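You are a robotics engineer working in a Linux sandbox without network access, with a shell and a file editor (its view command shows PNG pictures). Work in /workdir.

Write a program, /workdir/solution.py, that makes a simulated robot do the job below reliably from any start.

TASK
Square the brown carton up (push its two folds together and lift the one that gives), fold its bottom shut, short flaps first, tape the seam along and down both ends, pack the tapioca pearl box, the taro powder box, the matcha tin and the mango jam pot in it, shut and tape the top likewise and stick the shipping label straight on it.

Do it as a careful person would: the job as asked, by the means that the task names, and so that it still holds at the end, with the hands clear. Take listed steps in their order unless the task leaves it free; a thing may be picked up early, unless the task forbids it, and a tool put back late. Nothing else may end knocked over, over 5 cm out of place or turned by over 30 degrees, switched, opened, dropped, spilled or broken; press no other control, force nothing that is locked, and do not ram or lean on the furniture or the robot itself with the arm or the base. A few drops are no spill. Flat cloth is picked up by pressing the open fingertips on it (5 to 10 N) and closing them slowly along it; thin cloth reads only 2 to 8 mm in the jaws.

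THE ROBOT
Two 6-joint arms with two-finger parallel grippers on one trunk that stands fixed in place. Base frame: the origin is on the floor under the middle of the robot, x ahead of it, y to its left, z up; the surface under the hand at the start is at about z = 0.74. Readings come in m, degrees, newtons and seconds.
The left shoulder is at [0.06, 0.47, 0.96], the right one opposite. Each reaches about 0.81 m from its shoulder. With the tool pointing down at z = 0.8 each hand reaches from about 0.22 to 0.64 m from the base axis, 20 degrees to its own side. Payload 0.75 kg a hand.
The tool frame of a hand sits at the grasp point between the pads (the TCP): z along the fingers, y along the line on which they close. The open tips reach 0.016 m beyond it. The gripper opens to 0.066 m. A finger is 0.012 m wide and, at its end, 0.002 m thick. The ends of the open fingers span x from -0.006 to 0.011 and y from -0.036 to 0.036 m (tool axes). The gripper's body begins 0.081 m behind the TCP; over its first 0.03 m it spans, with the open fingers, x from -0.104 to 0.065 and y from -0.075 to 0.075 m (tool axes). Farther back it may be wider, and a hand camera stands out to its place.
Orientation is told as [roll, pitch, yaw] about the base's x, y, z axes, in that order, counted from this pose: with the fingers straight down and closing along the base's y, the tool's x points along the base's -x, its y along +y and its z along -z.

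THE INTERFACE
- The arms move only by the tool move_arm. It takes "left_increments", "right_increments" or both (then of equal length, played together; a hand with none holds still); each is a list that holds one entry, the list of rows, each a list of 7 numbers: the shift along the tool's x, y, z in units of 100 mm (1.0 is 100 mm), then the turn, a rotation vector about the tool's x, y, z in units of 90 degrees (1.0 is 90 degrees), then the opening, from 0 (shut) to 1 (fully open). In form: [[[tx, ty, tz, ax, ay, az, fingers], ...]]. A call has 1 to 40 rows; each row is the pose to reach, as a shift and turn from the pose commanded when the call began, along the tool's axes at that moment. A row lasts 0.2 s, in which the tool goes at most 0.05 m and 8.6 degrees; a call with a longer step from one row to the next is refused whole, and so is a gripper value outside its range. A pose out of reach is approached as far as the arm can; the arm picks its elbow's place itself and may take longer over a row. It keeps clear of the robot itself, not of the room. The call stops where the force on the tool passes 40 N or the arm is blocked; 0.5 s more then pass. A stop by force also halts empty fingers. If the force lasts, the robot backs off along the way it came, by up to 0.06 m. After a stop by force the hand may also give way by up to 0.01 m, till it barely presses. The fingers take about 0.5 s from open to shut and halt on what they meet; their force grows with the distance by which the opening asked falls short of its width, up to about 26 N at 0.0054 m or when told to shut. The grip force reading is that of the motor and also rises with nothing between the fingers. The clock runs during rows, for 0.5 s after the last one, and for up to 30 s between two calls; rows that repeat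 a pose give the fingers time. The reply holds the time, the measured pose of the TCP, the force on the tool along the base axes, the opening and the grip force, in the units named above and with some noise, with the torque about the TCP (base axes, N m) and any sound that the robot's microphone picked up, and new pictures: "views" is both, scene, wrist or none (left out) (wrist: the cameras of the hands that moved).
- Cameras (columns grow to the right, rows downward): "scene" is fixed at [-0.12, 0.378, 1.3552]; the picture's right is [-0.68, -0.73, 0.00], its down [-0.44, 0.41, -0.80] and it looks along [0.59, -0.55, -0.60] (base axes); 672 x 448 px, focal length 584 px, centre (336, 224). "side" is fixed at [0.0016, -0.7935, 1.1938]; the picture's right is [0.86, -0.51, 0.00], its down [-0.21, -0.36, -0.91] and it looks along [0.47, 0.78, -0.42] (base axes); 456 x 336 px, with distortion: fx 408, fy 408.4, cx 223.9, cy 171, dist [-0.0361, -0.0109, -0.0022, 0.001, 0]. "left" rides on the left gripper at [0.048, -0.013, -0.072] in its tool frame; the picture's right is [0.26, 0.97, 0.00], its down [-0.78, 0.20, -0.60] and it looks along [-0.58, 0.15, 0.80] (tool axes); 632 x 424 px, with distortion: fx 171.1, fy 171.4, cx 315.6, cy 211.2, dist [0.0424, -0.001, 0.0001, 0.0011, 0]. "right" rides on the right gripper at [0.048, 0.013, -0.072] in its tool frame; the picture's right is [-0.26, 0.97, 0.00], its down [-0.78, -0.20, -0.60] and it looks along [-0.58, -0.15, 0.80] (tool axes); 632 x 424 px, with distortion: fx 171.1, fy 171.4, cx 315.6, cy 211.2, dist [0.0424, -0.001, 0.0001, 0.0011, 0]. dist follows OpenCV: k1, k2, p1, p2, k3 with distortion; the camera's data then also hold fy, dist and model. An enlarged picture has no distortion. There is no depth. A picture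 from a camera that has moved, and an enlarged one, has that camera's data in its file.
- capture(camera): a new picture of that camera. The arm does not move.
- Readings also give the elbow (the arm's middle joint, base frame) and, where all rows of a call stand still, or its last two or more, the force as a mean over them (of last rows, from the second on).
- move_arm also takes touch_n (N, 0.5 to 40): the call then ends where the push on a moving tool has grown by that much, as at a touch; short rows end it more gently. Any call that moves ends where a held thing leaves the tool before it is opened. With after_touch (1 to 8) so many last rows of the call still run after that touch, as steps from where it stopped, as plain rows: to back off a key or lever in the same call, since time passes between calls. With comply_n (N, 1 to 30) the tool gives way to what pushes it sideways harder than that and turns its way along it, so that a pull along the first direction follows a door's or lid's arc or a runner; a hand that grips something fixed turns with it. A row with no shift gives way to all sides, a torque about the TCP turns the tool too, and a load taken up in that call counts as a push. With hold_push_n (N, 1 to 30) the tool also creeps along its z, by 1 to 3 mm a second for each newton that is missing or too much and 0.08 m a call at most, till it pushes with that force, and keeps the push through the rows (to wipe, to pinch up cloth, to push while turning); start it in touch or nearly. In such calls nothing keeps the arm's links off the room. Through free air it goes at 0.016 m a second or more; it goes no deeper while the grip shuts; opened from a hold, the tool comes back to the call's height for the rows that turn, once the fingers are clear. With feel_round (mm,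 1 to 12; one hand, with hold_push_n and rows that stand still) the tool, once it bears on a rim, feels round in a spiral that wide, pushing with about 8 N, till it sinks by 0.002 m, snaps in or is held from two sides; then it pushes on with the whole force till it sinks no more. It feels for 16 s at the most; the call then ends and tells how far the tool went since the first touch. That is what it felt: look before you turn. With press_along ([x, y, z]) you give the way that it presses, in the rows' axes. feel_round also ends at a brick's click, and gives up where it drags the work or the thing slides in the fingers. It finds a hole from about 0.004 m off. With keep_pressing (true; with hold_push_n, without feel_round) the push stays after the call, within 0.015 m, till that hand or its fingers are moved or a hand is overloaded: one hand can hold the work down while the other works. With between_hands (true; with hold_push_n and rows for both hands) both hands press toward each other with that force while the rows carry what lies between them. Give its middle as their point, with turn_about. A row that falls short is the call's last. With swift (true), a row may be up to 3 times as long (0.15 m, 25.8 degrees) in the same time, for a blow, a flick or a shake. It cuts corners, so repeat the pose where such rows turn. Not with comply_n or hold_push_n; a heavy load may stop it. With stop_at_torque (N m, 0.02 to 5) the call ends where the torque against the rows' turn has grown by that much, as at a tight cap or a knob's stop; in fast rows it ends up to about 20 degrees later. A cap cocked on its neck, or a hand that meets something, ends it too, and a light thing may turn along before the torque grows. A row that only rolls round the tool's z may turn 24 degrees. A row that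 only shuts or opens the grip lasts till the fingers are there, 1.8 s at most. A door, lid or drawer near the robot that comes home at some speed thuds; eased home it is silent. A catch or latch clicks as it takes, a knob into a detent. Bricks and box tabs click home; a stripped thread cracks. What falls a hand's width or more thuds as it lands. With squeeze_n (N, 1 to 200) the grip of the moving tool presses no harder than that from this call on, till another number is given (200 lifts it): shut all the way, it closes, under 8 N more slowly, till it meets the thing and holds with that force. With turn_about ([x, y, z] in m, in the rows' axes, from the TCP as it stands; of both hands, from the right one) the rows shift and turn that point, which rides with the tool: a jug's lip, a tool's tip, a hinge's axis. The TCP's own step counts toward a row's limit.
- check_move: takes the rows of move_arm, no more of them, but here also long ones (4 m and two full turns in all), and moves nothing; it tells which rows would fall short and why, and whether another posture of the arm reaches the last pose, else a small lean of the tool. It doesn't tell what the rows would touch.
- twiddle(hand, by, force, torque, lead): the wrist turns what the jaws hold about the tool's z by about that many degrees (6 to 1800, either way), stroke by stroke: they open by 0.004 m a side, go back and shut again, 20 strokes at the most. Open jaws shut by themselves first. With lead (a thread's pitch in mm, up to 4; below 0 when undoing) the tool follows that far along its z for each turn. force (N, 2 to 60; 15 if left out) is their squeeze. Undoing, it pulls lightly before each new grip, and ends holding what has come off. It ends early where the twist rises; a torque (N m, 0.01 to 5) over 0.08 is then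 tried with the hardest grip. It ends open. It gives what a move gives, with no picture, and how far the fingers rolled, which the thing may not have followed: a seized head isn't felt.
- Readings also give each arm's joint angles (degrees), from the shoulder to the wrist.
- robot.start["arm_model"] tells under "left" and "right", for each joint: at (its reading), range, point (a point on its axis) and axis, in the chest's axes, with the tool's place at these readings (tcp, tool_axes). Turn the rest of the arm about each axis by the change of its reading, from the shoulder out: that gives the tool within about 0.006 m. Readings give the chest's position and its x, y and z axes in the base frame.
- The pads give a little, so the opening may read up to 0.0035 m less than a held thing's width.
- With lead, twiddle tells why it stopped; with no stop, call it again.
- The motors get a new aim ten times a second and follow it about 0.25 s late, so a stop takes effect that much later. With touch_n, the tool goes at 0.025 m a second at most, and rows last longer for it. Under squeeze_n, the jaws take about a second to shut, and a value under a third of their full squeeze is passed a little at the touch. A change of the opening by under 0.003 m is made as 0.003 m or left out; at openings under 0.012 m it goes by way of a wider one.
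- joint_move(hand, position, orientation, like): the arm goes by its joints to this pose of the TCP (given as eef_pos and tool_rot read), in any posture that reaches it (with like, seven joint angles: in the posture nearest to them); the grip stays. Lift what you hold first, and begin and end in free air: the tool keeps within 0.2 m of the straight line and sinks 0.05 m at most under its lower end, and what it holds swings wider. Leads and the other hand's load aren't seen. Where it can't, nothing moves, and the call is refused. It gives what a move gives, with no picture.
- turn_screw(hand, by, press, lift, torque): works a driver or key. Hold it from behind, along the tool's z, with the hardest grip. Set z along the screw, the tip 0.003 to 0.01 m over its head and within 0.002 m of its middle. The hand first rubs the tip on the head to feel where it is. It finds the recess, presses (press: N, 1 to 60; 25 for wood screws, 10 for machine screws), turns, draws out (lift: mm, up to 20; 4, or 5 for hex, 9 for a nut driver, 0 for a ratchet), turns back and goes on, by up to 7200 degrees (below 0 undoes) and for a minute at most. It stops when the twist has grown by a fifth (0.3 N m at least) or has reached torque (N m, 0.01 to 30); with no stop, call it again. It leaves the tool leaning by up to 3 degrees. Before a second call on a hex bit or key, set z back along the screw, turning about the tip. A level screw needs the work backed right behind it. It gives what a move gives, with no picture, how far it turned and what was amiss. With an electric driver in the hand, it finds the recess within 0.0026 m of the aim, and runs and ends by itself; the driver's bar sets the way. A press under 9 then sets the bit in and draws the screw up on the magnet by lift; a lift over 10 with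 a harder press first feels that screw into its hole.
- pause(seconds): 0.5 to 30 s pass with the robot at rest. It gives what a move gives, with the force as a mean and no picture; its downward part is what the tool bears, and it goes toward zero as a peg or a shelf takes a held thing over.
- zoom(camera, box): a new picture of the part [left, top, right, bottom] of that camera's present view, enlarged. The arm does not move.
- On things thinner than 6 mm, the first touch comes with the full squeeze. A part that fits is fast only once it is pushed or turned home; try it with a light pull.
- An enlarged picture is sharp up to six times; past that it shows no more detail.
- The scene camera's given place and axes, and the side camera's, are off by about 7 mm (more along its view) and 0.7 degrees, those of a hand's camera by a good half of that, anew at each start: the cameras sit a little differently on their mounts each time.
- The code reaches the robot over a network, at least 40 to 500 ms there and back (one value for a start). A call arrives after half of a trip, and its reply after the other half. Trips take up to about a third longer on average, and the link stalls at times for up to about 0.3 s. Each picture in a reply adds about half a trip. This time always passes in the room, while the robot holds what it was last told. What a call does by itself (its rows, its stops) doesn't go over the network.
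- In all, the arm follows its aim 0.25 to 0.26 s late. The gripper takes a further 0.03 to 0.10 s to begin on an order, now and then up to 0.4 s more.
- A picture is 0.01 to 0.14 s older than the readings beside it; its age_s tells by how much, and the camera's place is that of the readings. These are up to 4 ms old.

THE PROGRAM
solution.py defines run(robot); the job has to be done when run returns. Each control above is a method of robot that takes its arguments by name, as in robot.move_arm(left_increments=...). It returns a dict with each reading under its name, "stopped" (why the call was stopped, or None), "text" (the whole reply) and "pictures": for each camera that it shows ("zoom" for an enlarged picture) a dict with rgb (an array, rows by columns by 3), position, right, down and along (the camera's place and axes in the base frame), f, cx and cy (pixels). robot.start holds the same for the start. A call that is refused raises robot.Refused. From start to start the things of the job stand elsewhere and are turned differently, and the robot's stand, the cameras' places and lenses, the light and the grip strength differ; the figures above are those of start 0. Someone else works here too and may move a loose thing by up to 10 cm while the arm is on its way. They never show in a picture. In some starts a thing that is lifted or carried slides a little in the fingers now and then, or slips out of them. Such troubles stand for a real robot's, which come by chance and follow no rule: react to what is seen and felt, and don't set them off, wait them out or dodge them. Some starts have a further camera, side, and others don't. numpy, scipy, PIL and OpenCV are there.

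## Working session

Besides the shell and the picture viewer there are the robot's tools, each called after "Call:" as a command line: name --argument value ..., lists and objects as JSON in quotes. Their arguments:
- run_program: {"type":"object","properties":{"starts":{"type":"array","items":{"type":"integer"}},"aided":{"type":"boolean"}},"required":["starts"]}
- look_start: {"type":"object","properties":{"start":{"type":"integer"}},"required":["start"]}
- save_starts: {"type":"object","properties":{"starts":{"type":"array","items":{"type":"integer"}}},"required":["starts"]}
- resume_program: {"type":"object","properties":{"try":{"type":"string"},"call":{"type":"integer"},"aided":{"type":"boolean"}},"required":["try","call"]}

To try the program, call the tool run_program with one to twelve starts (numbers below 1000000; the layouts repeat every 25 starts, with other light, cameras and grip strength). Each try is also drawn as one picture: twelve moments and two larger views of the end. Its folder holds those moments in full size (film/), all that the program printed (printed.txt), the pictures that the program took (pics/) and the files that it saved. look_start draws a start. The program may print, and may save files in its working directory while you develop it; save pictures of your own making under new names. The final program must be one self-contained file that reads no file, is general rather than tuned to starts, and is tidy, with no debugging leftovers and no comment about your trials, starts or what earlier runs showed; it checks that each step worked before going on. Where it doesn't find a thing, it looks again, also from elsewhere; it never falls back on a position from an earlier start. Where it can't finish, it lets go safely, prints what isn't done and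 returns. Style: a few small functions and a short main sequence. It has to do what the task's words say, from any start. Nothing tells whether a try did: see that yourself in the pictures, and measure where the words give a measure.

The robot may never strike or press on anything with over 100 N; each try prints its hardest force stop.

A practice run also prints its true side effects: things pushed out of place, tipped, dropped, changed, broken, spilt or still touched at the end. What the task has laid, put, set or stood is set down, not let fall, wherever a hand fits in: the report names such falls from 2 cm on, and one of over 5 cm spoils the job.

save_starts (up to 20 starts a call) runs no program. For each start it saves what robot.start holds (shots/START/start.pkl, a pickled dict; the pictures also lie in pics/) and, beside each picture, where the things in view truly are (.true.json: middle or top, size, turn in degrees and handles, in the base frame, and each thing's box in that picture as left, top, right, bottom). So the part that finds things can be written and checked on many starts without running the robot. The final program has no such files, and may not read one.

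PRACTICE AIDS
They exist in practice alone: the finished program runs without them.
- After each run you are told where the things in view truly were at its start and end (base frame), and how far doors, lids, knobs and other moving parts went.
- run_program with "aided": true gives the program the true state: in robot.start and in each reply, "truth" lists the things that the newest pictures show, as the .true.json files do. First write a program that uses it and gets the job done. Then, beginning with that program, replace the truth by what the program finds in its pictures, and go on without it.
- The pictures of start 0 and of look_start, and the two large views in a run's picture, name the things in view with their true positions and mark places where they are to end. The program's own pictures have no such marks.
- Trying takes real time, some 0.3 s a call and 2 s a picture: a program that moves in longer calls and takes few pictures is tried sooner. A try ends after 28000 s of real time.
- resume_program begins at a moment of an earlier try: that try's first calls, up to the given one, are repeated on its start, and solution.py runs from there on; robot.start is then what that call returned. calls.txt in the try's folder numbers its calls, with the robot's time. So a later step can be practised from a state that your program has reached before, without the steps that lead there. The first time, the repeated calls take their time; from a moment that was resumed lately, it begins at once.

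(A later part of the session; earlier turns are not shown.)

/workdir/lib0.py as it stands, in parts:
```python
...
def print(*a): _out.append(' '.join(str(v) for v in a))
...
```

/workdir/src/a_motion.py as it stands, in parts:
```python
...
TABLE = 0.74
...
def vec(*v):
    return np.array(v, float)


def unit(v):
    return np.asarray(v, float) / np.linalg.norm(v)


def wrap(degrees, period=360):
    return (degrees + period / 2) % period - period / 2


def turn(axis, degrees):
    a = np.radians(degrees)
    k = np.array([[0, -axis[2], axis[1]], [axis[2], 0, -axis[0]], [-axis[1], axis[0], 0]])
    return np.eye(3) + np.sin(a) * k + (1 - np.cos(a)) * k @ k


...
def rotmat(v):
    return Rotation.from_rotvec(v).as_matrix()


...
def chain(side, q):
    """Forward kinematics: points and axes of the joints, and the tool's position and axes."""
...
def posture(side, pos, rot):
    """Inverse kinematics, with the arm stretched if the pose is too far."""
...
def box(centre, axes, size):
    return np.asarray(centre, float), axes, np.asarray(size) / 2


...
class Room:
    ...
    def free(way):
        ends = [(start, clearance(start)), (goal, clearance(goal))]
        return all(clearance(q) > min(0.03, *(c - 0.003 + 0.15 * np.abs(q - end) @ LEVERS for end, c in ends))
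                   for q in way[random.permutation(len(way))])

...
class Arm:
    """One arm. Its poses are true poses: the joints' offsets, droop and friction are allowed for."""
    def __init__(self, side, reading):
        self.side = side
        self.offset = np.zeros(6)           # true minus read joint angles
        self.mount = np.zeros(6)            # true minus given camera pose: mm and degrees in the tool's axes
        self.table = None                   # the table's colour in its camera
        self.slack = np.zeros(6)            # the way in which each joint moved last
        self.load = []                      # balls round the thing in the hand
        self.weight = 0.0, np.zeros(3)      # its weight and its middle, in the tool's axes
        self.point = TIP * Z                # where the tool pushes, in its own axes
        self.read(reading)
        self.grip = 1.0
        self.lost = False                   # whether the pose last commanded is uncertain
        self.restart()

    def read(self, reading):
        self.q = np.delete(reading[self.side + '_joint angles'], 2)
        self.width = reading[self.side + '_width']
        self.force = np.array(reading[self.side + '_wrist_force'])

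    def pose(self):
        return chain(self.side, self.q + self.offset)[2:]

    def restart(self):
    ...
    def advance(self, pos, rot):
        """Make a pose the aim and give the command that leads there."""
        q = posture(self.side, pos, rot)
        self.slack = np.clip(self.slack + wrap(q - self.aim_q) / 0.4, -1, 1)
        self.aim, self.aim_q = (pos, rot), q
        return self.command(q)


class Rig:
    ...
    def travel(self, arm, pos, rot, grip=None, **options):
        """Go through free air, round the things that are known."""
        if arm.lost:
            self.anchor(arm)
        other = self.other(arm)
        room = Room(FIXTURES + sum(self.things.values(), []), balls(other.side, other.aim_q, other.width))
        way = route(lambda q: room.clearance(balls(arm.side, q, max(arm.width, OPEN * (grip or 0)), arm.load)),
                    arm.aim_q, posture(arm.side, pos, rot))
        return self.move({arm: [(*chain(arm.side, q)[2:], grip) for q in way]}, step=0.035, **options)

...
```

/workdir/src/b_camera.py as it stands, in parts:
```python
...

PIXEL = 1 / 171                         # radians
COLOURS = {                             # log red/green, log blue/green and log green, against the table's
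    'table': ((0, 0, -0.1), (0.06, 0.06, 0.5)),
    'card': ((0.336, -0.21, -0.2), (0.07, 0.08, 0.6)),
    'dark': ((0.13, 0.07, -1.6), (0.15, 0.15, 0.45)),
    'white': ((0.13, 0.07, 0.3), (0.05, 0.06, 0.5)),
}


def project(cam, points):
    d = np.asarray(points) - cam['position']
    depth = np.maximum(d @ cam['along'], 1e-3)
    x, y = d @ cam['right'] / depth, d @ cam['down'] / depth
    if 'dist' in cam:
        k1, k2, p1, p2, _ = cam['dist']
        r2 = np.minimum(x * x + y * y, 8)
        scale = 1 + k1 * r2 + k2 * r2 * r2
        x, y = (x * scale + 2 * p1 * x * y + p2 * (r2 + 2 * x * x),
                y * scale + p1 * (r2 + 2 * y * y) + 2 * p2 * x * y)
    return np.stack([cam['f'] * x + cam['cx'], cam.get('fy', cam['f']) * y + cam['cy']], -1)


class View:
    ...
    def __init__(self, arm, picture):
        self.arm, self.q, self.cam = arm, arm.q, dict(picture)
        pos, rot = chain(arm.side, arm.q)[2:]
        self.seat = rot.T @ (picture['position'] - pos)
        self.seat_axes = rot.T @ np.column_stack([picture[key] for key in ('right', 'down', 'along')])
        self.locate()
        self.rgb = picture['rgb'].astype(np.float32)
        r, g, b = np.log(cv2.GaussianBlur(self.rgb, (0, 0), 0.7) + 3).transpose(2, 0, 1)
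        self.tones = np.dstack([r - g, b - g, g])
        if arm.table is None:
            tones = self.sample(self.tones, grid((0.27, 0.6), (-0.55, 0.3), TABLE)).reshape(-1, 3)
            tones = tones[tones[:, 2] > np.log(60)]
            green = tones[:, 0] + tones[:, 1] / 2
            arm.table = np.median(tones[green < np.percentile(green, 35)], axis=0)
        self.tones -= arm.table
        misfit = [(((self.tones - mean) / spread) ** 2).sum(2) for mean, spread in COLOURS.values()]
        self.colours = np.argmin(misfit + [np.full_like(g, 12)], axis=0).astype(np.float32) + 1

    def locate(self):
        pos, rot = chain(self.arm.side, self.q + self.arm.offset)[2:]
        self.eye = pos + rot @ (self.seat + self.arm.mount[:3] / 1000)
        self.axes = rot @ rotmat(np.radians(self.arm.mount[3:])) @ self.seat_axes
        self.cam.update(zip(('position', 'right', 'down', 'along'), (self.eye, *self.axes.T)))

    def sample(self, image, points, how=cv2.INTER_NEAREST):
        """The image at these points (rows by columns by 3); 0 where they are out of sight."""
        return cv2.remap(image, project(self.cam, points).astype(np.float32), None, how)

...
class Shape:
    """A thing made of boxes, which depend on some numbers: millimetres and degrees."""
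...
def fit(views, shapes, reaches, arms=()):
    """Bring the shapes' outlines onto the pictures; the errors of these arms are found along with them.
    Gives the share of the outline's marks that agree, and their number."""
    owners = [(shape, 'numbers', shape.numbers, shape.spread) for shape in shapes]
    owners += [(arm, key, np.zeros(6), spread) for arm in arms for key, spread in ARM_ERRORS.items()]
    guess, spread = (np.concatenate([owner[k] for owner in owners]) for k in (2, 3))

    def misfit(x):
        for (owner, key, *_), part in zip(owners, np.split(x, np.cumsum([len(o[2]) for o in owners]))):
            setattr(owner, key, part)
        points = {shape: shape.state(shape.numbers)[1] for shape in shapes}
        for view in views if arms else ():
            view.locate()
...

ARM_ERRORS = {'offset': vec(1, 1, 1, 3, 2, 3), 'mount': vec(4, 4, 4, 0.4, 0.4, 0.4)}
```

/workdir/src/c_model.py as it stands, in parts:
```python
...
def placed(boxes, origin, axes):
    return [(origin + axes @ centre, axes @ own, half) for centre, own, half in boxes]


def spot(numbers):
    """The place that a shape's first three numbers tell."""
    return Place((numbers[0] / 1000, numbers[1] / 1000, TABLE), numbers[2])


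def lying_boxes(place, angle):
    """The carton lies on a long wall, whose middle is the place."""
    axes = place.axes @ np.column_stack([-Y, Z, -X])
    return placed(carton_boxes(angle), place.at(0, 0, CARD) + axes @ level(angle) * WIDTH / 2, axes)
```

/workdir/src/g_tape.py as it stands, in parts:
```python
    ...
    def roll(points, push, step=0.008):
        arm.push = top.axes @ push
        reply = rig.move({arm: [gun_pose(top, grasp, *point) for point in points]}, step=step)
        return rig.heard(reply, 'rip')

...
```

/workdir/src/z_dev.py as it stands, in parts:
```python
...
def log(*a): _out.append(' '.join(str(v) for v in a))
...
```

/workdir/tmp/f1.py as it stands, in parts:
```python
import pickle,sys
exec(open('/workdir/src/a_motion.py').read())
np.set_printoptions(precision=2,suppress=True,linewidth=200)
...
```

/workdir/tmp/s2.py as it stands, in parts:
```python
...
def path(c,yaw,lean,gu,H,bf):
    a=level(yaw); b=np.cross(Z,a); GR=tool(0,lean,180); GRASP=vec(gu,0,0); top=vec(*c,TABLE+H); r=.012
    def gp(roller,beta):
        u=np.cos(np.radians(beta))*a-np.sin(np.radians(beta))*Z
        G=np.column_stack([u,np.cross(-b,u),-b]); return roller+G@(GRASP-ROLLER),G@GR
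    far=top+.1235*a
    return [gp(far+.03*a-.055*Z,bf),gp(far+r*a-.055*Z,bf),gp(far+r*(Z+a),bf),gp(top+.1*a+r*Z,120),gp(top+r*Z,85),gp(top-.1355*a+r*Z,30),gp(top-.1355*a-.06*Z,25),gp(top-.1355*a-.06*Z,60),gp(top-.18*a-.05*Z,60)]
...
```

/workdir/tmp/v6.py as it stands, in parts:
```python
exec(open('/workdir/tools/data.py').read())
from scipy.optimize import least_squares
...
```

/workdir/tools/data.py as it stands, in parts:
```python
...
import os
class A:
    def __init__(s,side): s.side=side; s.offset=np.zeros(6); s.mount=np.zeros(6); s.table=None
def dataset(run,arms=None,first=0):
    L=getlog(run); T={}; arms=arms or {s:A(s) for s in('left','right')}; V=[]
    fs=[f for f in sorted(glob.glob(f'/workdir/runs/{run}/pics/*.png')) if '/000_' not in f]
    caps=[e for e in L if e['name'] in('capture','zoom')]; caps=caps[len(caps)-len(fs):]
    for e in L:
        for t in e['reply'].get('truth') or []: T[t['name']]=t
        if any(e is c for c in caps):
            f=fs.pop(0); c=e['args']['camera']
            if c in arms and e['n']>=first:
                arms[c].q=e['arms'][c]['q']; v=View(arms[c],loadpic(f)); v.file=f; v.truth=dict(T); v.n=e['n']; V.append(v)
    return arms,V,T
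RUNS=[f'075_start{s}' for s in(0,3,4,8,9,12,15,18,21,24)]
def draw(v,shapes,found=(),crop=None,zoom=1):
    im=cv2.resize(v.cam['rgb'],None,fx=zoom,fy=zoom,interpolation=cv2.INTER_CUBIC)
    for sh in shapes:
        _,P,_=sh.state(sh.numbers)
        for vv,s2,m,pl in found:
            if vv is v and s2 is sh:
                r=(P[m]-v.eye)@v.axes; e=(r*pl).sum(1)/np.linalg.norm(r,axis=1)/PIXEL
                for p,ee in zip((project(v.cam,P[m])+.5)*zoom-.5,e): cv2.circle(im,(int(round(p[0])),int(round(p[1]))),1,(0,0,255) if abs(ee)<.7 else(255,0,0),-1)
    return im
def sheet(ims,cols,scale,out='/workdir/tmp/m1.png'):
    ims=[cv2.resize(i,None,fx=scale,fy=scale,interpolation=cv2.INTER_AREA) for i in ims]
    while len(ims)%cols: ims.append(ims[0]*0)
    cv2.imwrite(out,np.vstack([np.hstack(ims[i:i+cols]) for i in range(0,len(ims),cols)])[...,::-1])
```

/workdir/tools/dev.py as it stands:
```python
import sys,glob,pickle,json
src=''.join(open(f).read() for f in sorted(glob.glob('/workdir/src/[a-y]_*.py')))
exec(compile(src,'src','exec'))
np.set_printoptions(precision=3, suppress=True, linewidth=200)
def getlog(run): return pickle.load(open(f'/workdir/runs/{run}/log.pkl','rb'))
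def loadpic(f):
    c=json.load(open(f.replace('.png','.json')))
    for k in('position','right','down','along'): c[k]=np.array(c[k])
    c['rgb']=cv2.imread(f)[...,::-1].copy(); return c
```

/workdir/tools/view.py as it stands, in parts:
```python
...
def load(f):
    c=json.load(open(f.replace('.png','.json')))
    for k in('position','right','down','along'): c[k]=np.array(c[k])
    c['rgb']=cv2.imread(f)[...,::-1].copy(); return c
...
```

```bash
cd /workdir && python3 - <<'E'
s=open('src/b_camera.py').read()
s=s.replace("""        pos, rot = chain(self.arm.side, self.q + self.arm.offset)[2:]
""","""        pos, rot = self.arm.tool_at(self.q + self.arm.offset)
""")
s=s.replace("ARM_ERRORS = {'offset': vec(1, 1, 1, 3, 2, 3), 'mount': vec(4, 4, 4, 0.4, 0.4, 0.4)}\n","")
s=s.replace("COLOURS = {","ARM_ERRORS = {'base': vec(5, 2.5, 2.5), 'offset': vec(1, 0.5, 0.5, 3, 2, 3), 'mount': vec(3, 3, 4, 0.4, 0.4, 0.4)}\nCOLOURS = {",1)
s=s.replace("(arm, key, np.zeros(6), spread)","(arm, key, 0 * spread, spread)")
open('src/b_camera.py','w').write(s.rstrip()+'\n')
s=open('src/a_motion.py').read()
s=s.replace("        self.offset = np.zeros(6) ","        self.base = np.zeros(3)             # true minus given place of its shoulder, in mm\n        self.offset = np.zeros(6) ")
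s=s.replace("""    def pose(self):
        return chain(self.side, self.q + self.offset)[2:]
""","""    def tool_at(self, q):
        pos, rot = chain(self.side, q)[2:]
        return pos + self.base / 1000, rot

    def joints_for(self, pos, rot):
        return posture(self.side, pos - self.base / 1000, rot)

    def pose(self):
        return self.tool_at(self.q + self.offset)
""")
s=s.replace("        q = posture(self.side, pos, rot)\n","        q = self.joints_for(pos, rot)\n")
s=s.replace("arm.aim_q, posture(arm.side, pos, rot))","arm.aim_q, arm.joints_for(pos, rot))")
s=s.replace("[(*chain(arm.side, q)[2:], grip) for q in way]","[(*arm.tool_at(q), grip) for q in way]")
open('src/a_motion.py','w').write(s)
s=open('tools/data.py').read()
s=s.replace("s.table=None","s.table=None; s.base=np.zeros(3)\n    tool_at=Arm.tool_at")
s+='''
def calibrated(run):
    arms,V,T=dataset(run); f=f'/workdir/tmp/cal_{run}.pkl'
    if not os.path.exists(f):
        t=T['brown carton']; sh=Shape(lambda n:lying_boxes(spot(n),2),vec(t['centre'][0]*1e3,t['centre'][1]*1e3,t['yaw']+90),(.1,.1,.02),'card','table')
        fit(V[:12],[sh],(24,12,6,3,2,2),list(arms.values())); pickle.dump({s:(a.base,a.offset,a.mount) for s,a in arms.items()},open(f,'wb'))
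    for s,c in pickle.load(open(f,'rb')).items(): arms[s].base,arms[s].offset,arms[s].mount=c
    for v in V: v.locate()
    return arms,V,T
'''
open('tools/data.py','w').write(s)
E
cat > tmp/v7.py <<'E'
exec(open('/workdir/tools/data.py').read())
ims=[]
for run in RUNS[:5]:
    arms,V,T=calibrated(run)
    for k in('tapioca pearl box','taro powder box','matcha tin','mango jam pot','shipping label','red tape gun'):
        t=T[k]; c=vec(*t['centre']); best=[]
        for v in V:
            u=project(v.cam,c)
            if 20<u[0]<610 and 20<u[1]<175: best.append((np.linalg.norm(c-v.eye),v))
        best.sort(key=lambda b:b[0])
        v=best[0][1] if best else V[0]; r=.17 if 'gun' in k else .075
        z=unit(c-v.eye); x=unit(np.cross(z,Z)); y=np.cross(z,x); g=np.linspace(-r,r,230)
        ims.append(v.sample(v.cam['rgb'],c+g[None,:,None]*x+g[:,None,None]*y,cv2.INTER_CUBIC))
sheet(ims,6,1)
E
python3 tmp/v7.py
```

```text
(no output)
```

View /workdir/tmp/m1.png

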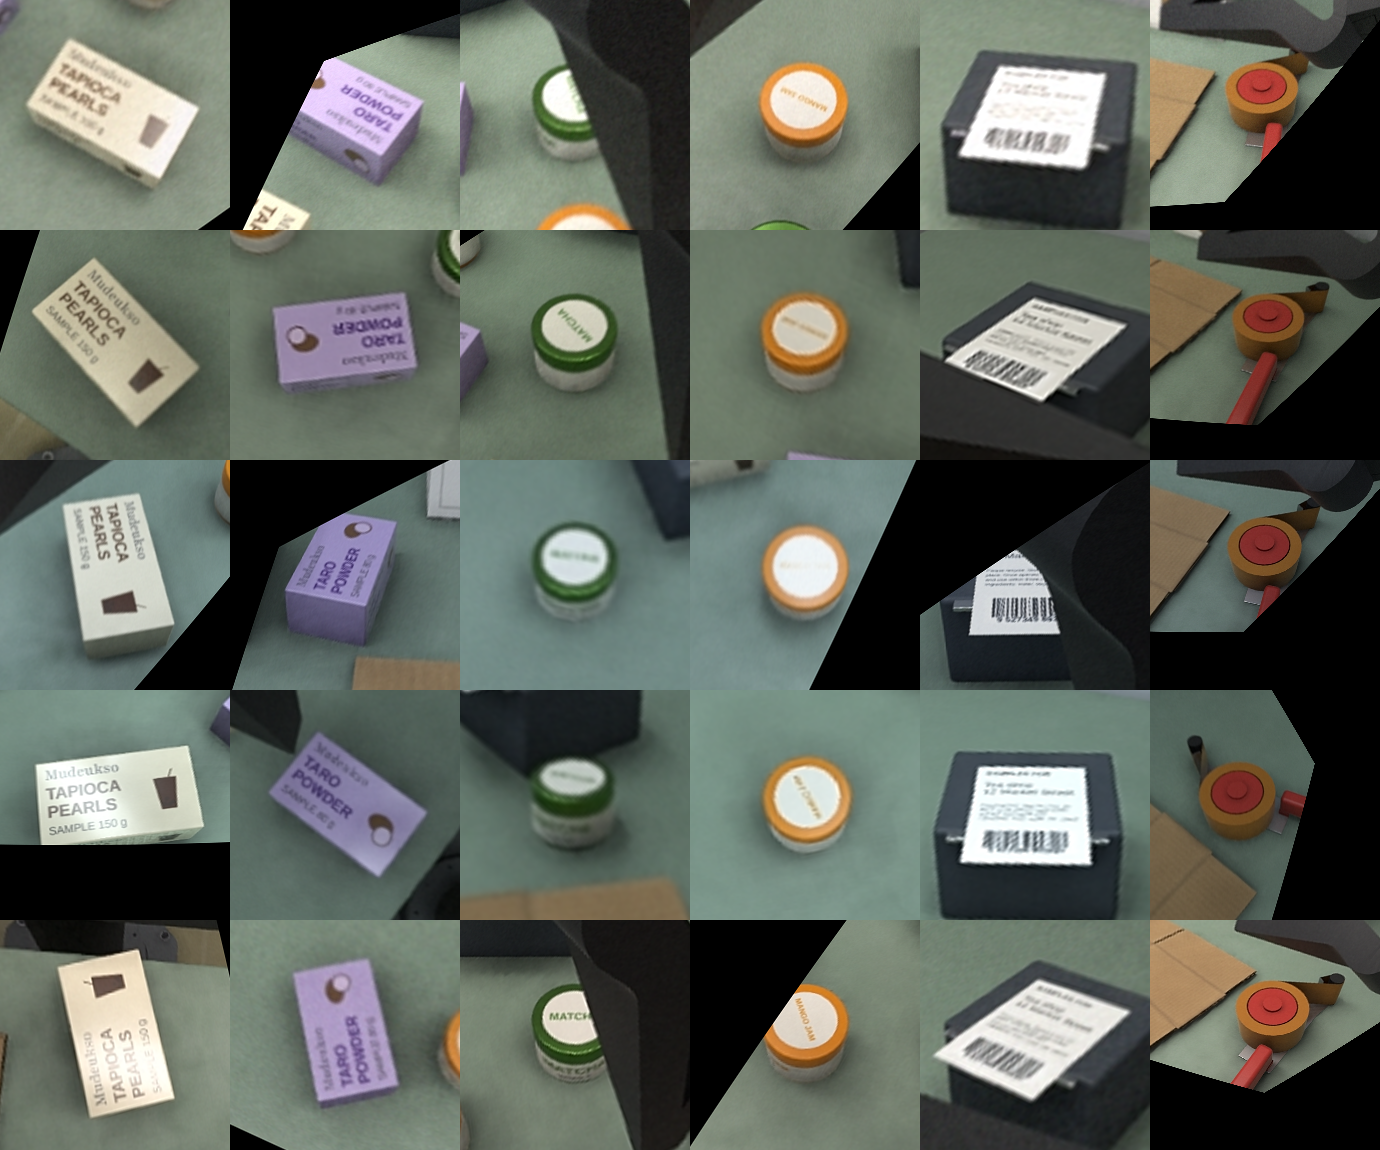

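```bash
cd /workdir && cat > tmp/v8.py <<'E'
exec(open('/workdir/tools/data.py').read())
import collections
S=collections.defaultdict(list); free=pickle.load(open('tmp/free.pkl','rb'))
ang=np.radians(np.arange(0,360,15)); ring=lambda r,z:np.c_[r*np.cos(ang),r*np.sin(ang),z+0*ang]
def rect(a,b,z): t=np.linspace(-1,1,6); return np.array([(s*a,u*b,z) for s in(-1,1) for u in t]+[(u*a,s*b,z) for s in(-1,1) for u in t])
for run in RUNS:
    arms,V,T=calibrated(run)
    def at(k,P,key='centre'):
        t=T[k]; c=t[key] if key=='centre' else t[key][0]; return vec(c[0],c[1],TABLE)+P@turn(Z,t['yaw']).T
    Q={'cream':at('tapioca pearl box',rect(.043,.022,.04)),'purple':at('taro powder box',rect(.039,.021,.036)),'green':at('matcha tin',ring(.024,.041)),'orange':at('mango jam pot',ring(.024,.041)),
     'lid':at('mango jam pot',ring(.016,.041)),'label':at('shipping label',rect(.035,.054,.075)),'feeder':at('shipping label',rect(.048,.02,.075)),
     'red':at('red tape gun',rect(.04,.004,.045),'handles'),'hub':at('red tape gun',ring(.025,.056)+(.122,.026,0),'handles'),'roll':at('red tape gun',ring(.046,.054)+(.122,.026,0),'handles'),
     'card':at('brown carton',rect(.08,.1,.01)),'table':at('brown carton',rect(.14,.15,0))}
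    for v in V:
        for k,P in Q.items():
            u=project(v.cam,P).astype(int); ok=(u>2).all(1)&(u[:,0]<630)&(u[:,1]<420); ok[ok]=free[v.arm.side][u[ok,1],u[ok,0]]>0
            if ok.mean()>.5 and np.linalg.norm(P.mean(0)-v.eye)<.45: S[k].append(np.median(v.tones[u[ok,1],u[ok,0]],0))
        S['finger'].append(np.median(v.tones[free[v.arm.side]==0],0)); S['finger95'].append(np.percentile(v.tones[cv2.erode(1-free[v.arm.side],np.ones((31,31)))>0],97,0))
    print(run,*[a.table.round(2) for a in arms.values()])
for k,v in S.items(): print(f'{k:9s}',len(v),*[np.percentile(np.array(v)[:,i],[3,20,50,80,97]).round(2) for i in range(3)])
E
python3 tmp/v8.py
```

```text
075_start0 [-0.09 -0.14  5.01] [-0.1  -0.13  5.13]
075_start3 [-0.12 -0.16  4.75] [-0.12 -0.16  4.85]
075_start4 [-0.2  -0.04  4.92] [-0.17 -0.05  4.85]
075_start8 [-0.2  -0.09  4.98] [-0.18 -0.09  4.78]
075_start9 [-0.13 -0.13  4.93] [-0.09 -0.13  4.97]
075_start12 [-0.14 -0.14  4.76] [-0.16 -0.1   4.87]
075_start15 [-0.15 -0.08  4.9 ] [-0.07 -0.11  4.7 ]
075_start18 [-0.09 -0.15  4.95] [-0.16 -0.13  4.75]
075_start21 [-0.1  -0.12  4.98] [-0.11 -0.11  4.94]
075_start24 [-0.14 -0.09  4.88] [-0.13 -0.07  5.07]
cream     38 [0.13 0.16 0.17 0.18 0.18] [-0.01 -0.01 -0.    0.02  0.04] [0.29 0.35 0.44 0.49 0.54]
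purple    31 [0.18 0.21 0.22 0.23 0.24] [0.26 0.32 0.33 0.35 0.36] [0.01 0.11 0.17 0.25 0.36]
green     29 [-0.28 -0.24 -0.16 -0.1   0.09] [-0.65 -0.6  -0.38 -0.27  0.1 ] [-1.13 -0.44 -0.34 -0.21  0.02]
orange    29 [0.36 0.43 0.5  0.52 0.61] [-1.06 -0.68 -0.52 -0.34 -0.2 ] [-0.34 -0.11 -0.    0.03  0.09]
lid       29 [0.12 0.13 0.16 0.17 0.2 ] [0.02 0.05 0.06 0.07 0.1 ] [0.07 0.42 0.48 0.53 0.58]
finger    120 [0.09 0.1  0.11 0.12 0.13] [0.06 0.08 0.1  0.12 0.13] [-1.76 -1.62 -1.48 -1.29 -1.1 ]
finger95  120 [0.13 0.15 0.18 0.21 0.25] [0.15 0.16 0.17 0.19 0.21] [-1.23 -0.86 -0.24  0.03  0.39]
red       9 [1.03 1.05 1.12 1.17 1.18] [0.   0.02 0.03 0.04 0.06] [-0.95 -0.94 -0.89 -0.8  -0.67]
hub       22 [0.92 1.16 1.18 1.21 1.23] [-0.    0.01  0.02  0.03  0.07] [-1.17 -0.98 -0.96 -0.87 -0.8 ]
roll      19 [0.47 0.52 0.53 0.55 0.56] [-0.66 -0.64 -0.62 -0.6  -0.43] [-0.44 -0.42 -0.38 -0.28 -0.21]
label     12 [0.1  0.11 0.12 0.14 0.15] [0.07 0.1  0.11 0.12 0.13] [0.34 0.4  0.45 0.48 0.55]
feeder    13 [0.06 0.06 0.07 0.08 0.09] [0.12 0.15 0.17 0.18 0.19] [-0.76 -0.66 -0.58 -0.57 -0.53]
card      72 [0.3  0.32 0.33 0.34 0.34] [-0.22 -0.21 -0.21 -0.2  -0.2 ] [-0.27 -0.15 -0.11 -0.05  0.03]
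table     67 [-0.    0.    0.01  0.03  0.15] [-0.08 -0.02 -0.01 -0.    0.01] [-0.22 -0.14 -0.08 -0.02  0.08]
```

```bash
cd /workdir && python3 - <<'E'
s=open('src/b_camera.py').read()
a=s.index('COLOURS = {'); b=s.index('def project')
s=s[:a]+'''COLOURS = {                             # log red/green, log blue/green and log green, against the table's
    'black': ((0.11, 0.1, -1.6), (0.15, 0.15, 0.35)),
    'table': ((0, 0, -0.15), (0.05, 0.055, 0.45)),
    'card': ((0.33, -0.21, -0.3), (0.06, 0.07, 0.55)),
    'slate': ((0.07, 0.17, -0.7), (0.05, 0.06, 0.3)),
    'white': ((0.13, 0.09, 0.3), (0.045, 0.05, 0.4)),
    'cream': ((0.17, -0.01, 0.3), (0.045, 0.045, 0.45)),
    'purple': ((0.22, 0.33, 0), (0.08, 0.09, 0.6)),
    'green': ((-0.18, -0.5, -0.5), (0.12, 0.2, 0.6)),
    'orange': ((0.53, -0.7, -0.3), (0.09, 0.25, 0.6)),
    'red': ((1.1, 0.03, -0.9), (0.25, 0.15, 0.6)),
}


'''+s[b:]
a=s.index("        misfit = [((("); 
s=s[:a]+'''        misfit = [np.square((self.tones - np.float32(mean)) / np.float32(spread)) @ np.ones(3, np.float32)
                  for mean, spread in COLOURS.values()]
        self.colours = np.argmin(misfit, axis=0).astype(np.uint8)
        self.colours[np.min(misfit, axis=0) > 16] = len(COLOURS)

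    def locate(self):
        pos, rot = self.arm.tool_at(self.q + self.arm.offset)
        self.eye = pos + rot @ (self.seat + self.arm.mount[:3] / 1000)
        self.axes = rot @ rotmat(np.radians(self.arm.mount[3:])) @ self.seat_axes
        self.cam.update(zip(('position', 'right', 'down', 'along'), (self.eye, *self.axes.T)))

    def sample(self, image, points, how=cv2.INTER_NEAREST):
        """The image at these points (rows by columns by 3). What is out of sight is black, like the robot."""
        return cv2.remap(image, project(self.cam, points).astype(np.float32), None, how)


def palette(names):
    return np.array([name in names.split() for name in [*COLOURS, 'other']])


def grid(xs, ys, z):
    return np.dstack(np.broadcast_arrays(np.arange(*xs, CELL)[:, None], np.arange(*ys, CELL), z))


def hits(eye, points, boxes):
    """For the rays from the eye through the points, whether they meet each of the boxes."""
    centres, axes, halves = boxes
    start = np.einsum('kj,kji->ki', eye - centres, axes)
    way = np.tensordot(points - eye, axes, (-1, 1)) + 1e-12
    middle, half = -start / way, halves / np.abs(way)
    return (middle + half).min(-1) > np.maximum((middle - half).max(-1), 0)


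class Model:
    """What a thing looks like. build(numbers) gives its parts: boxes, their colours and the colours round them.
    The numbers are millimetres and degrees; spread tells how far off they may be."""

    def __init__(self, build, numbers, spread, spacing=0.012):
        self.build, self.numbers, self.spread = build, np.array(numbers, float), np.array(spread, float)
        parts = build(self.numbers)
        self.owner = np.repeat(range(len(parts)), [len(part[0]) for part in parts])
        self.inside, self.outside = (np.array([palette(part[k]) for part in parts]) for k in (1, 2))
        counts = (2 * self.boxes(self.numbers)[2] / spacing + 0.5).astype(int)
        self.marks = np.array([(k, axis, *np.roll(((2 * t + 1) / count - 1, u, v), axis))
                               for (k, axis), count in np.ndenumerate(counts)
                               for t in range(count) for u in (-1, 1) for v in (-1, 1)])
        self.box, self.axis = self.marks[:, :2].T.astype(int)
        self.part = self.owner[self.box]

    def boxes(self, numbers):
        return [np.array(column) for column in zip(*(b for part in self.build(numbers) for b in part[0]))]

    def edges(self, numbers):
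        """Marks on the boxes' edges, and the edges' directions."""
        centres, axes, halves = (column[self.box] for column in self.boxes(numbers))
        return (centres + np.einsum('kij,kj->ki', axes, halves * self.marks[:, 2:]),
                axes[np.arange(len(axes)), :, self.axis])


def seek(views, model, yaws, area=((0.16, 0.76), (-0.76, 0.5))):
    """Try the model at every place of the area and keep the one at which its rims show their colours best."""
    here = np.r_[0, 0, 0, model.numbers[3:]]
    (points, ways), (centres, axes, halves) = model.edges(here), model.boxes(here)
    out = np.cross(ways, Z)
    out *= np.sign(((points - centres[model.box]) * out).sum(1))[:, None]
    covered = np.abs(np.einsum('pkj,kji->pki', (points + 0.004 * out)[:, None] - centres, axes)) < halves + 1e-4
    rim = (np.abs(ways[:, 2]) < 0.1) & ~(covered.all(2) & (model.owner == model.part[:, None])).any(1)
    levels = np.round(points[:, 2] / 0.008)
    layers = []
    for part, height in set(zip(model.part[rim], levels[rim])):
        own = rim & (model.part == part) & (levels == height)
        seen = np.array([view.sample(view.colours, grid(*area, points[own, 2].mean())) for view in views])
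        for colours, shift in ((model.inside[part], -0.003), (model.outside[part], 0.005)):
            share = colours[seen].sum(0) / ((seen > 0).sum(0) + 0.5)
            layers.append((share.astype(np.float32), (points + shift * out)[own],
                           own.sum() / (rim & (model.part == part)).sum(), part * 2 + (shift > 0)))
    best, size = (-1,), int(np.linalg.norm(points[:, :2], axis=1).max() / CELL) + 4
    for yaw in yaws:
        totals = np.zeros((2 * len(model.inside), *share.shape))
        for share, spots, weight, k in layers:
            kernel = np.zeros((2 * size + 1,) * 2, np.float32)
            np.add.at(kernel, tuple(np.round(turn(Z, yaw)[:2] @ spots.T / CELL).astype(int) + size), weight / len(spots))
            totals[k] += cv2.filter2D(share, -1, kernel, borderType=cv2.BORDER_CONSTANT)
        merit = np.exp(np.log(totals + 0.05).mean(0))
        best = max(best, (merit.max(), *grid(*area, 0)[np.unravel_index(merit.argmax(), merit.shape)][:2] * 1000, yaw))
    model.numbers[:3] = best[1:]
    return best[0]


def outline(view, model, reach):
    """Seek the model's outline within so many pixels. Gives the marks found, for each the plane through the
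    eye in which it was seen, and how many marks were in sight."""
    boxes, (points, ways) = model.boxes(model.numbers), model.edges(model.numbers)
    rays = points - view.eye
    across = np.cross(rays, ways)
    across *= PIXEL * np.linalg.norm(rays, axis=1)[:, None] / np.linalg.norm(across, axis=1)[:, None]
    across *= np.sign(((points - boxes[0][model.box]) * across).sum(1))[:, None]
    marks = np.arange(len(points))
    for shift in (0.05, 1.5, 3, -1.5):
        met = hits(view.eye, (points + shift * across)[marks], boxes) & (model.owner == model.part[marks, None])
        marks = marks[met.any(1) == (shift < 0)]
    if not len(marks):
        return marks, np.zeros((0, 3)), 0
    steps = np.arange(-reach - 3, reach + 3.1, 0.5)
    line = points[marks, None] + across[marks, None] * steps[:, None]
    seen = view.sample(view.colours, line)
    inner, outer = (uniform_filter1d(colours[model.part[marks, None], seen] * 1.0, 4)
                    for colours in (model.inside, model.outside))
    merit = inner[:, 2:-10] * outer[:, 11:-1]
    rows, k = np.arange(len(marks)), np.argmax(gaussian_filter1d(merit, 1) - 0.3 * np.abs(steps[6:-6]) / reach, 1)
    rgb = view.sample(view.rgb, line, cv2.INTER_LINEAR)[rows[:, None], k[:, None] + np.arange(13)]
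    start, end = rgb[:, :3].mean(1, keepdims=True), rgb[:, -3:].mean(1, keepdims=True)
    contrast = start - end              # mostly one of hue, since a thing's rim is often shaded
    contrast -= 0.9 * start * (contrast * start).sum(2, keepdims=True) / ((start ** 2).sum(2, keepdims=True) + 1)
    share = np.clip(((rgb - end) * contrast).sum(2) / (((start - end) * contrast).sum(2) + 1), -0.2, 1.2)
    shift = steps[k + 6] + (share[:, 2:-2].sum(1) - 4.5) / 2
    planes = np.cross(rays[marks] + across[marks] * shift[:, None], ways[marks]) @ view.axes
    good = merit[rows, k] > 0.5
    return marks[good], planes[good] / np.linalg.norm(planes[good], axis=1)[:, None], (seen > 0).all(1).sum()


def fit(views, model, reaches=(8, 4, 2, 2), arms=()):
    """Bring the model's outline onto the pictures; the errors of these arms are found along with it.
    Notes the share of the outline that agrees, in each picture and in all, and the doubt left in each number."""
    owners = [(model, 'numbers', model.numbers, model.spread)]
    owners += [(arm, key, 0 * spread, spread) for arm in arms for key, spread in ARM_ERRORS.items()]
    guess, spread = (np.concatenate([owner[k] for owner in owners]) for k in (2, 3))

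    def misfit(x):
        for (owner, key, *_), part in zip(owners, np.split(x, np.cumsum([len(o[2]) for o in owners]))):
            setattr(owner, key, part)
        for view in views if arms else ():
            view.locate()
        points = model.edges(model.numbers)[0]
        rays = np.vstack([(points[m] - view.eye) @ view.axes for view, m in zip(views, marks)])
        return (rays * np.vstack(planes)).sum(1) / np.linalg.norm(rays, axis=1) / PIXEL

    x = np.concatenate([getattr(owner, key) for owner, key, *_ in owners])
    for reach in reaches:
        marks, planes, counts = zip(*(outline(view, model, reach) for view in views))
        slopes = np.array([misfit(x + 0.01 * step) for step in np.eye(len(x))])
        errors = misfit(x)
        slopes, change = (slopes - errors).T / 0.01, np.zeros(len(x))
        for scale in np.geomspace(reach, reach / 5, 8):
            weighted = slopes.T / (1 + ((errors + slopes @ change) / scale) ** 2) / (reach / 2) ** 2
            doubt = np.linalg.inv(weighted @ slopes + np.diag(spread ** -2.0))
            change = doubt @ ((guess - x) / spread ** 2 - weighted @ errors)
        x = x + change
        agree = np.split(np.abs(misfit(x)) < 1, np.cumsum([len(m) for m in marks])[:-1])
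    model.found = marks, planes
    model.shares = np.array([a.sum() / (count + 1) for a, count in zip(agree, counts)])
    model.share = sum(map(sum, agree)) / (sum(counts) + 1)
    model.doubt = np.sqrt(np.diag(doubt))[:len(model.numbers)]
'''
s=s.replace("PIXEL = 1 / 171                         # radians\n","PIXEL = 1 / 171                         # radians\nCELL = 0.004\n")
open('src/b_camera.py','w').write(s)
s=open('src/c_model.py').read()
s+='''

def disc(centre, radius, thickness, count=8):
    size = 2 * radius * 0.995, 2 * radius * np.tan(np.pi / count / 2), thickness
    return [box(centre, turn(Z, a), size) for a in np.arange(count) * 180 / count]


def rigid(parts, spacing=0.008):
    """The model of a thing that stands on the table."""
    def build(numbers):
        place = spot(numbers)
        return [(placed(boxes, place.centre, place.axes), *colours) for boxes, *colours in parts]
    return Model(build, (0, 0, 0), (20, 20, 20), spacing)


def block(size, colours, middle=(0, 0)):
    return [box((*middle, size[2] / 2), np.eye(3), size)], colours, 'table card'


def pot(colour):
    return [(disc((0, 0, 0.035), 0.027, 0.012), colour, 'table card white cream'),
            (disc((0, 0, 0.0408), 0.0205, 0.0004), 'white cream', colour)]


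LOOKS = {
    'tapioca pearl box': [block((0.095, 0.052, 0.04), 'cream white')],
    'taro powder box': [block((0.085, 0.05, 0.036), 'purple')],
    'matcha tin': pot('green'),
    'mango jam pot': pot('orange'),
    'label': [([box((0, 0, 0.075), np.eye(3), (0.114, 0.076, 0.0004))], 'white cream', 'slate black table'),
              block((0.118, 0.12, 0.074), 'slate', (0.026, 0))],
    'tape gun': [([box((0, 0, 0.029), np.eye(3), (0.125, 0.02, 0.032))], 'red', 'table card white'),
                 (disc((0.122, 0.026, 0.029), 0.053, 0.048, 12), 'orange', 'table card white'),
                 (disc((0.122, 0.026, 0.0538), 0.038, 0.0004, 12), 'red', 'orange')],
}
'''
open('src/c_model.py','w').write(s)
s=open('tools/data.py').read()
a=s.index('def draw'); b=s.index('def sheet')
s=s[:a]+'''def draw(V,m,zoom=1,centre=None,half=None):
    ims=[]; P=m.edges(m.numbers)[0]
    for v,mk,pl in zip(V,*m.found):
        im=cv2.resize(v.cam['rgb'],None,fx=zoom,fy=zoom,interpolation=cv2.INTER_CUBIC)
        r=(P[mk]-v.eye)@v.axes; e=(r*pl).sum(1)/np.linalg.norm(r,axis=1)/PIXEL
        for p,ee in zip((project(v.cam,P[mk])+.5)*zoom-.5,e): cv2.circle(im,(int(round(p[0])),int(round(p[1]))),1,(0,0,255) if abs(ee)<1 else(255,0,0),-1)
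        if half:
            c=np.clip(project(v.cam,P.mean(0)),half,(632-half,424-half)).astype(int)*zoom; im=im[c[1]-half*zoom:c[1]+half*zoom,c[0]-half*zoom:c[0]+half*zoom]
        ims.append(im)
    return ims
PAL=np.array([(0,0,0),(90,140,100),(170,120,70),(60,70,110),(255,255,255),(240,230,150),(170,110,220),(0,200,0),(255,140,0),(220,0,0),(0,255,255)],np.uint8)
'''+s[b:]
s=s.replace("sh=Shape(lambda n:lying_boxes(spot(n),2),vec","sh=Model(lambda n:[(lying_boxes(spot(n),2),'card','table')],vec").replace("(.1,.1,.02),'card','table')","(.1,.1,.02))").replace("fit(V[:12],[sh],","fit(V[:12],sh,")
open('tools/data.py','w').write(s)
E
cat > tmp/v9.py <<'E'
exec(open('/workdir/tools/data.py').read())
import time
TN={'label':'shipping label','tape gun':'red tape gun'}
for run in RUNS:
    arms,V,T=calibrated(run); line=run[4:]
    for k,parts in LOOKS.items():
        t0=time.time(); m=rigid(parts); t=T[TN.get(k,k)]
        yaws=[0] if k[0]=='m' else range(0,180,6) if 'box' in k else range(-60,61,6) if k=='label' else range(0,360,4)
        s=seek(V,m,yaws); n0=m.numbers.copy(); fit(V,m)
        x0=vec(*np.array(t['handles'][0] if 'gun' in k else t['centre'])[:2]*1e3,t['yaw']+90*(k=='label')); d=m.numbers-x0; d[2]=wrap(d[2],180)*(k[0]!='m')
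        line+=f' | {k[:4]} {s:.2f} {m.share:.2f} '+' '.join('%.1f'%v for v in d)+f' {time.time()-t0:.0f}s'
    print(line)
    if run==RUNS[2]: sheet([PAL[v.colours] for v in V[:6]]+[v.cam['rgb'] for v in V[:3]],3,.7)
E
python3 tmp/v9.py
```

```text
start0 | tapi 0.67 0.79 1.0 0.5 -0.4 1s | taro 0.53 0.75 1.1 -0.4 -1.0 1s | matc 0.60 0.63 0.9 -1.1 0.0 0s | mang 0.68 0.69 0.3 0.1 -0.0 0s | labe 0.78 0.90 0.5 -1.8 -0.7 1s | tape 0.68 0.97 4.7 3.1 -0.5 4s
start3 | tapi 0.72 0.90 -0.2 0.4 0.3 1s | taro 0.56 0.84 0.3 0.4 0.0 1s | matc 0.69 0.75 0.1 0.4 -0.0 0s | mang 0.60 0.70 -0.4 0.7 -0.0 0s | labe 0.82 0.89 -1.1 0.8 -0.5 1s | tape 0.66 1.02 7.7 1.2 0.3 4s
start4 | tapi 0.73 0.92 -0.5 -0.4 -0.3 1s | taro 0.53 0.73 0.6 1.1 2.2 1s | matc 0.62 0.67 -0.4 -0.0 -0.0 0s | mang 0.63 0.81 -0.2 0.3 0.0 0s | labe 0.76 0.08 -301.8 121.5 0.5 1s | tape 0.65 1.00 6.6 4.1 -1.1 4s
start8 | tapi 0.73 0.91 -1.8 0.7 0.1 1s | taro 0.67 0.94 -1.8 -0.5 0.5 1s | matc 0.67 0.72 -1.5 1.7 0.0 0s | mang 0.61 0.77 -2.3 0.6 0.0 0s | labe 0.73 0.90 -2.2 2.8 0.6 1s | tape 0.64 0.96 9.7 2.9 0.4 5s
start9 | tapi 0.66 0.93 -0.3 -0.1 -0.6 1s | taro 0.48 0.70 0.3 0.5 0.4 1s | matc 0.68 0.82 -0.1 0.1 0.0 0s | mang 0.64 0.77 -0.2 0.2 -0.0 0s | labe 0.84 0.99 -0.4 0.3 -0.2 1s | tape 0.66 0.97 6.6 2.4 -0.4 5s
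start12 | tapi 0.75 0.82 0.2 0.4 -0.5 1s | taro 0.70 0.96 0.7 -0.2 -0.7 1s | matc 0.65 0.73 0.7 0.0 0.0 0s | mang 0.74 0.86 0.1 0.0 0.0 0s | labe 0.84 1.01 -0.3 -0.1 -0.1 1s | tape 0.63 0.95 6.5 3.3 -1.0 4s
start15 | tapi 0.60 0.80 -2.3 1.3 0.2 0s | taro 0.68 0.92 -1.5 -0.1 -0.1 1s | matc 0.65 0.63 -0.9 1.7 -0.0 0s | mang 0.67 0.76 -3.2 -0.7 -0.0 0s | labe 0.79 0.94 -2.6 1.4 0.6 1s | tape 0.65 0.83 7.2 6.0 -0.5 4s
start18 | tapi 0.63 0.72 -1.5 0.2 0.6 1s | taro 0.70 0.82 -1.2 0.0 0.1 1s | matc 0.79 0.85 -0.6 0.3 0.0 0s | mang 0.69 0.67 -0.8 0.2 0.0 0s | labe 0.78 0.89 -1.2 1.3 0.8 1s | tape 0.66 0.83 9.1 2.4 -0.3 4s
start21 | tapi 0.60 0.72 -0.1 0.3 0.2 1s | taro 0.46 0.59 0.3 0.5 -0.1 1s | matc 0.76 0.88 0.1 0.1 -0.0 0s | mang 0.58 0.68 0.2 0.5 -0.0 0s | labe 0.83 1.10 -0.3 0.4 -0.1 1s | tape 0.67 0.97 7.5 -0.0 0.4 4s
start24 | tapi 0.74 0.79 -0.2 0.2 0.3 1s | taro 0.56 0.83 0.4 0.3 -0.1 1s | matc 0.76 0.82 -0.4 -0.2 -0.0 0s | mang 0.59 0.65 0.5 -0.7 -0.0 0s | labe 0.80 1.00 -0.3 0.1 -0.3 1s | tape 0.63 0.97 6.3 3.6 -1.2 4s
```

View /workdir/tmp/m1.png

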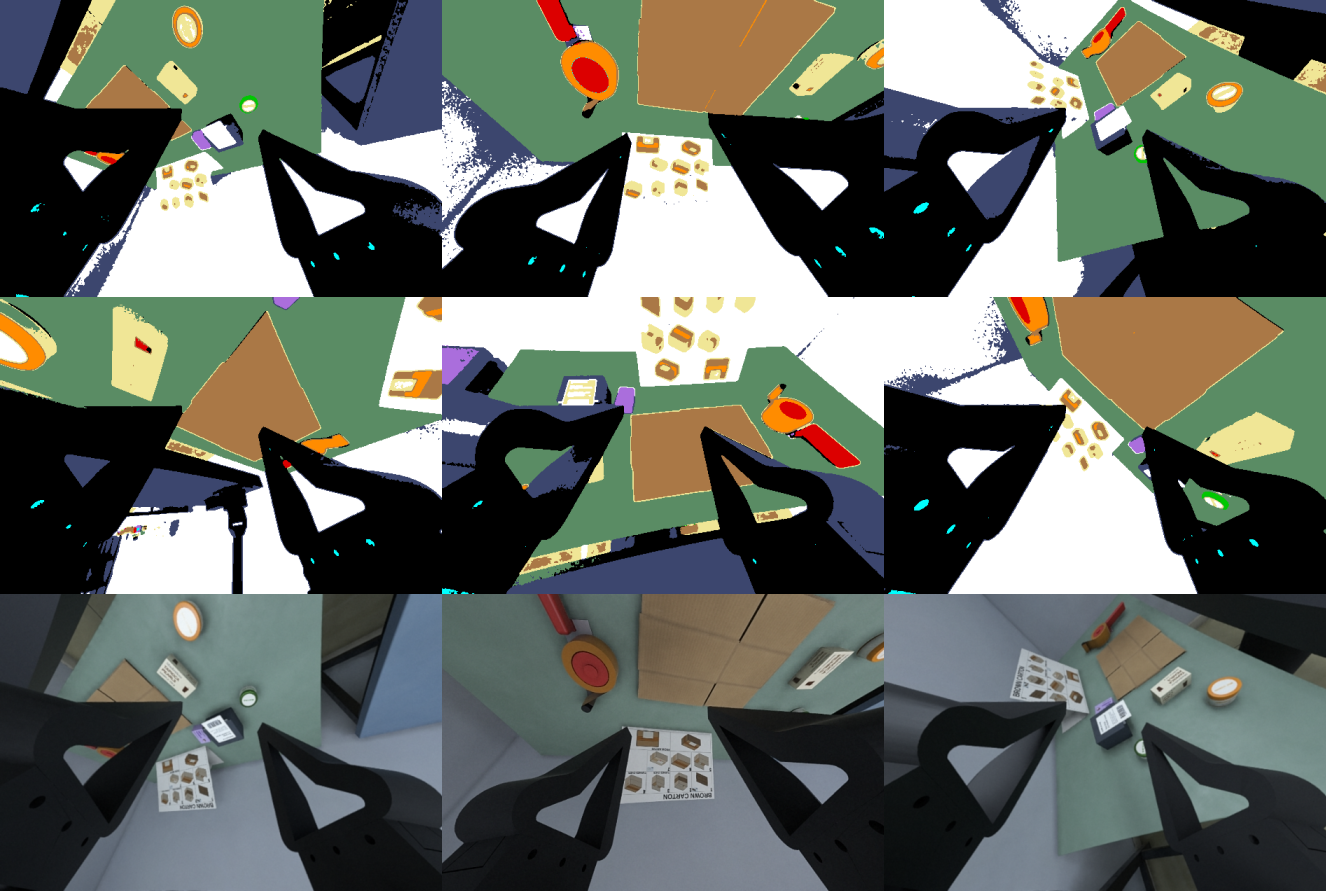

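```bash
cd /workdir && cat > tmp/v10.py <<'E'
exec(open('/workdir/tools/data.py').read())
R=[]
for run in RUNS:
    arms,V,T=calibrated(run); t=T['red tape gun']; V=[v for v in V if v.arm.side=='right']
    A=turn(Z,t['yaw']); o=vec(*t['centre'][:2],TABLE)-A@(.0906,.0185,0)
    def build(n):
        n=n/1000
        return [(placed(b,o,A),*c) for b,*c in [([box((n[0],n[1],.029),np.eye(3),n[2:5])],'red','table card white'),
           (disc((n[5],n[6],n[7]),n[8],n[9],12),'orange','table card white'),(disc((n[5],n[6],n[10]),n[11],.0004,12),'red','orange')]]
    m=Model(build,(0,0,125,20,32,122,26,29,53,48,54,38),[5]*12,.008); fit(V,m,(8,4,2,2,2)); R.append(m.numbers)
    print(run[4:],m.numbers.round(1),m.share.round(2),(A.T@(vec(*t['handles'][0])-o)*1e3).round(1))
print(np.median(R,0).round(1))
arms,V,T=calibrated('075_start4'); m=rigid(LOOKS['label']); print(seek(V,m,range(-60,61,6)),m.numbers); fit(V,m); print(m.numbers,m.shares)
E
python3 tmp/v10.py
```

```text
start0 [ -0.7   2.4 126.   19.3  33.2 124.6  28.5  29.7  52.2  53.7  55.3  37.2] 1.05 [-3.2  0.6 29. ]Traceback (most recent call last):
  File "/workdir/tmp/v10.py", line 4, in <module>
    arms,V,T=calibrated(run); t=T['red tape gun']; V=[v for v in V if v.arm.side=='right']
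             ~~~~~~~~~~^^^^^
  File "<string>", line 35, in calibrated
  File "<string>", line 7, in dataset
TypeError: 'numpy.ndarray' object is not callable
```

```bash
cd /workdir && sed -i 's/class A:/class FakeArm:/; s/{s:A(s) for/{s:FakeArm(s) for/' tools/data.py && python3 tmp/v10.py
```

```text
start0 [ -0.7   2.4 126.   19.3  33.2 124.6  28.5  29.7  52.2  53.7  55.3  37.2] 1.05 [-3.2  0.6 29. ]
start3 [  1.5   1.5 125.7  19.2  33.5 126.8  28.2  29.1  52.6  53.3  54.5  37.6] 1.03 [-2.8  1.5 29. ]
start4 [  2.6   2.2 127.7  19.4  32.7 126.9  28.1  29.7  53.   53.4  55.4  37.9] 1.07 [-2.8  1.5 29. ]
start8 [  4.6   0.9 127.4  20.   32.8 128.9  28.6  30.5  52.8  53.   55.7  37.6] 0.97 [-2.7 -0.  29. ]
start9 [  2.4   1.3 127.3  19.7  33.  126.7  27.9  28.9  52.8  53.7  54.6  37.8] 0.97 [-2.8  1.5 29. ]
start12 [  2.8   1.8 125.4  19.3  32.5 127.1  27.1  27.4  52.8  53.   52.9  37.4] 0.96 [-2.8  1.5 29. ]
start15 [  4.    1.2 126.8  19.3  31.6 128.4  26.7  27.9  52.8  53.1  53.5  37.9] 0.86 [-3.2  1.  29. ]
start18 [  3.9   1.8 126.   21.   31.1 128.5  28.2  30.8  53.1  47.9  54.3  37.5] 0.93 [-2.8  2.1 29. ]
start21 [  1.7  -0.3 127.9  19.4  32.1 126.6  26.8  28.4  53.1  52.2  53.7  37.9] 0.95 [-2.8  1.5 29. ]
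start24 [  2.5   1.5 126.9  21.3  29.5 127.2  27.2  28.5  52.8  53.7  53.8  37.7] 1.06 [-2.8  1.5 29. ]
[  2.6   1.5 126.9  19.4  32.6 127.   28.   29.   52.8  53.2  54.4  37.7]
0.7641956908867413 [256. 212.   0.]
[253.188 211.48    0.494] [0.    0.    0.013 0.    0.    0.    0.    0.231 0.    0.    0.    0.164]
```

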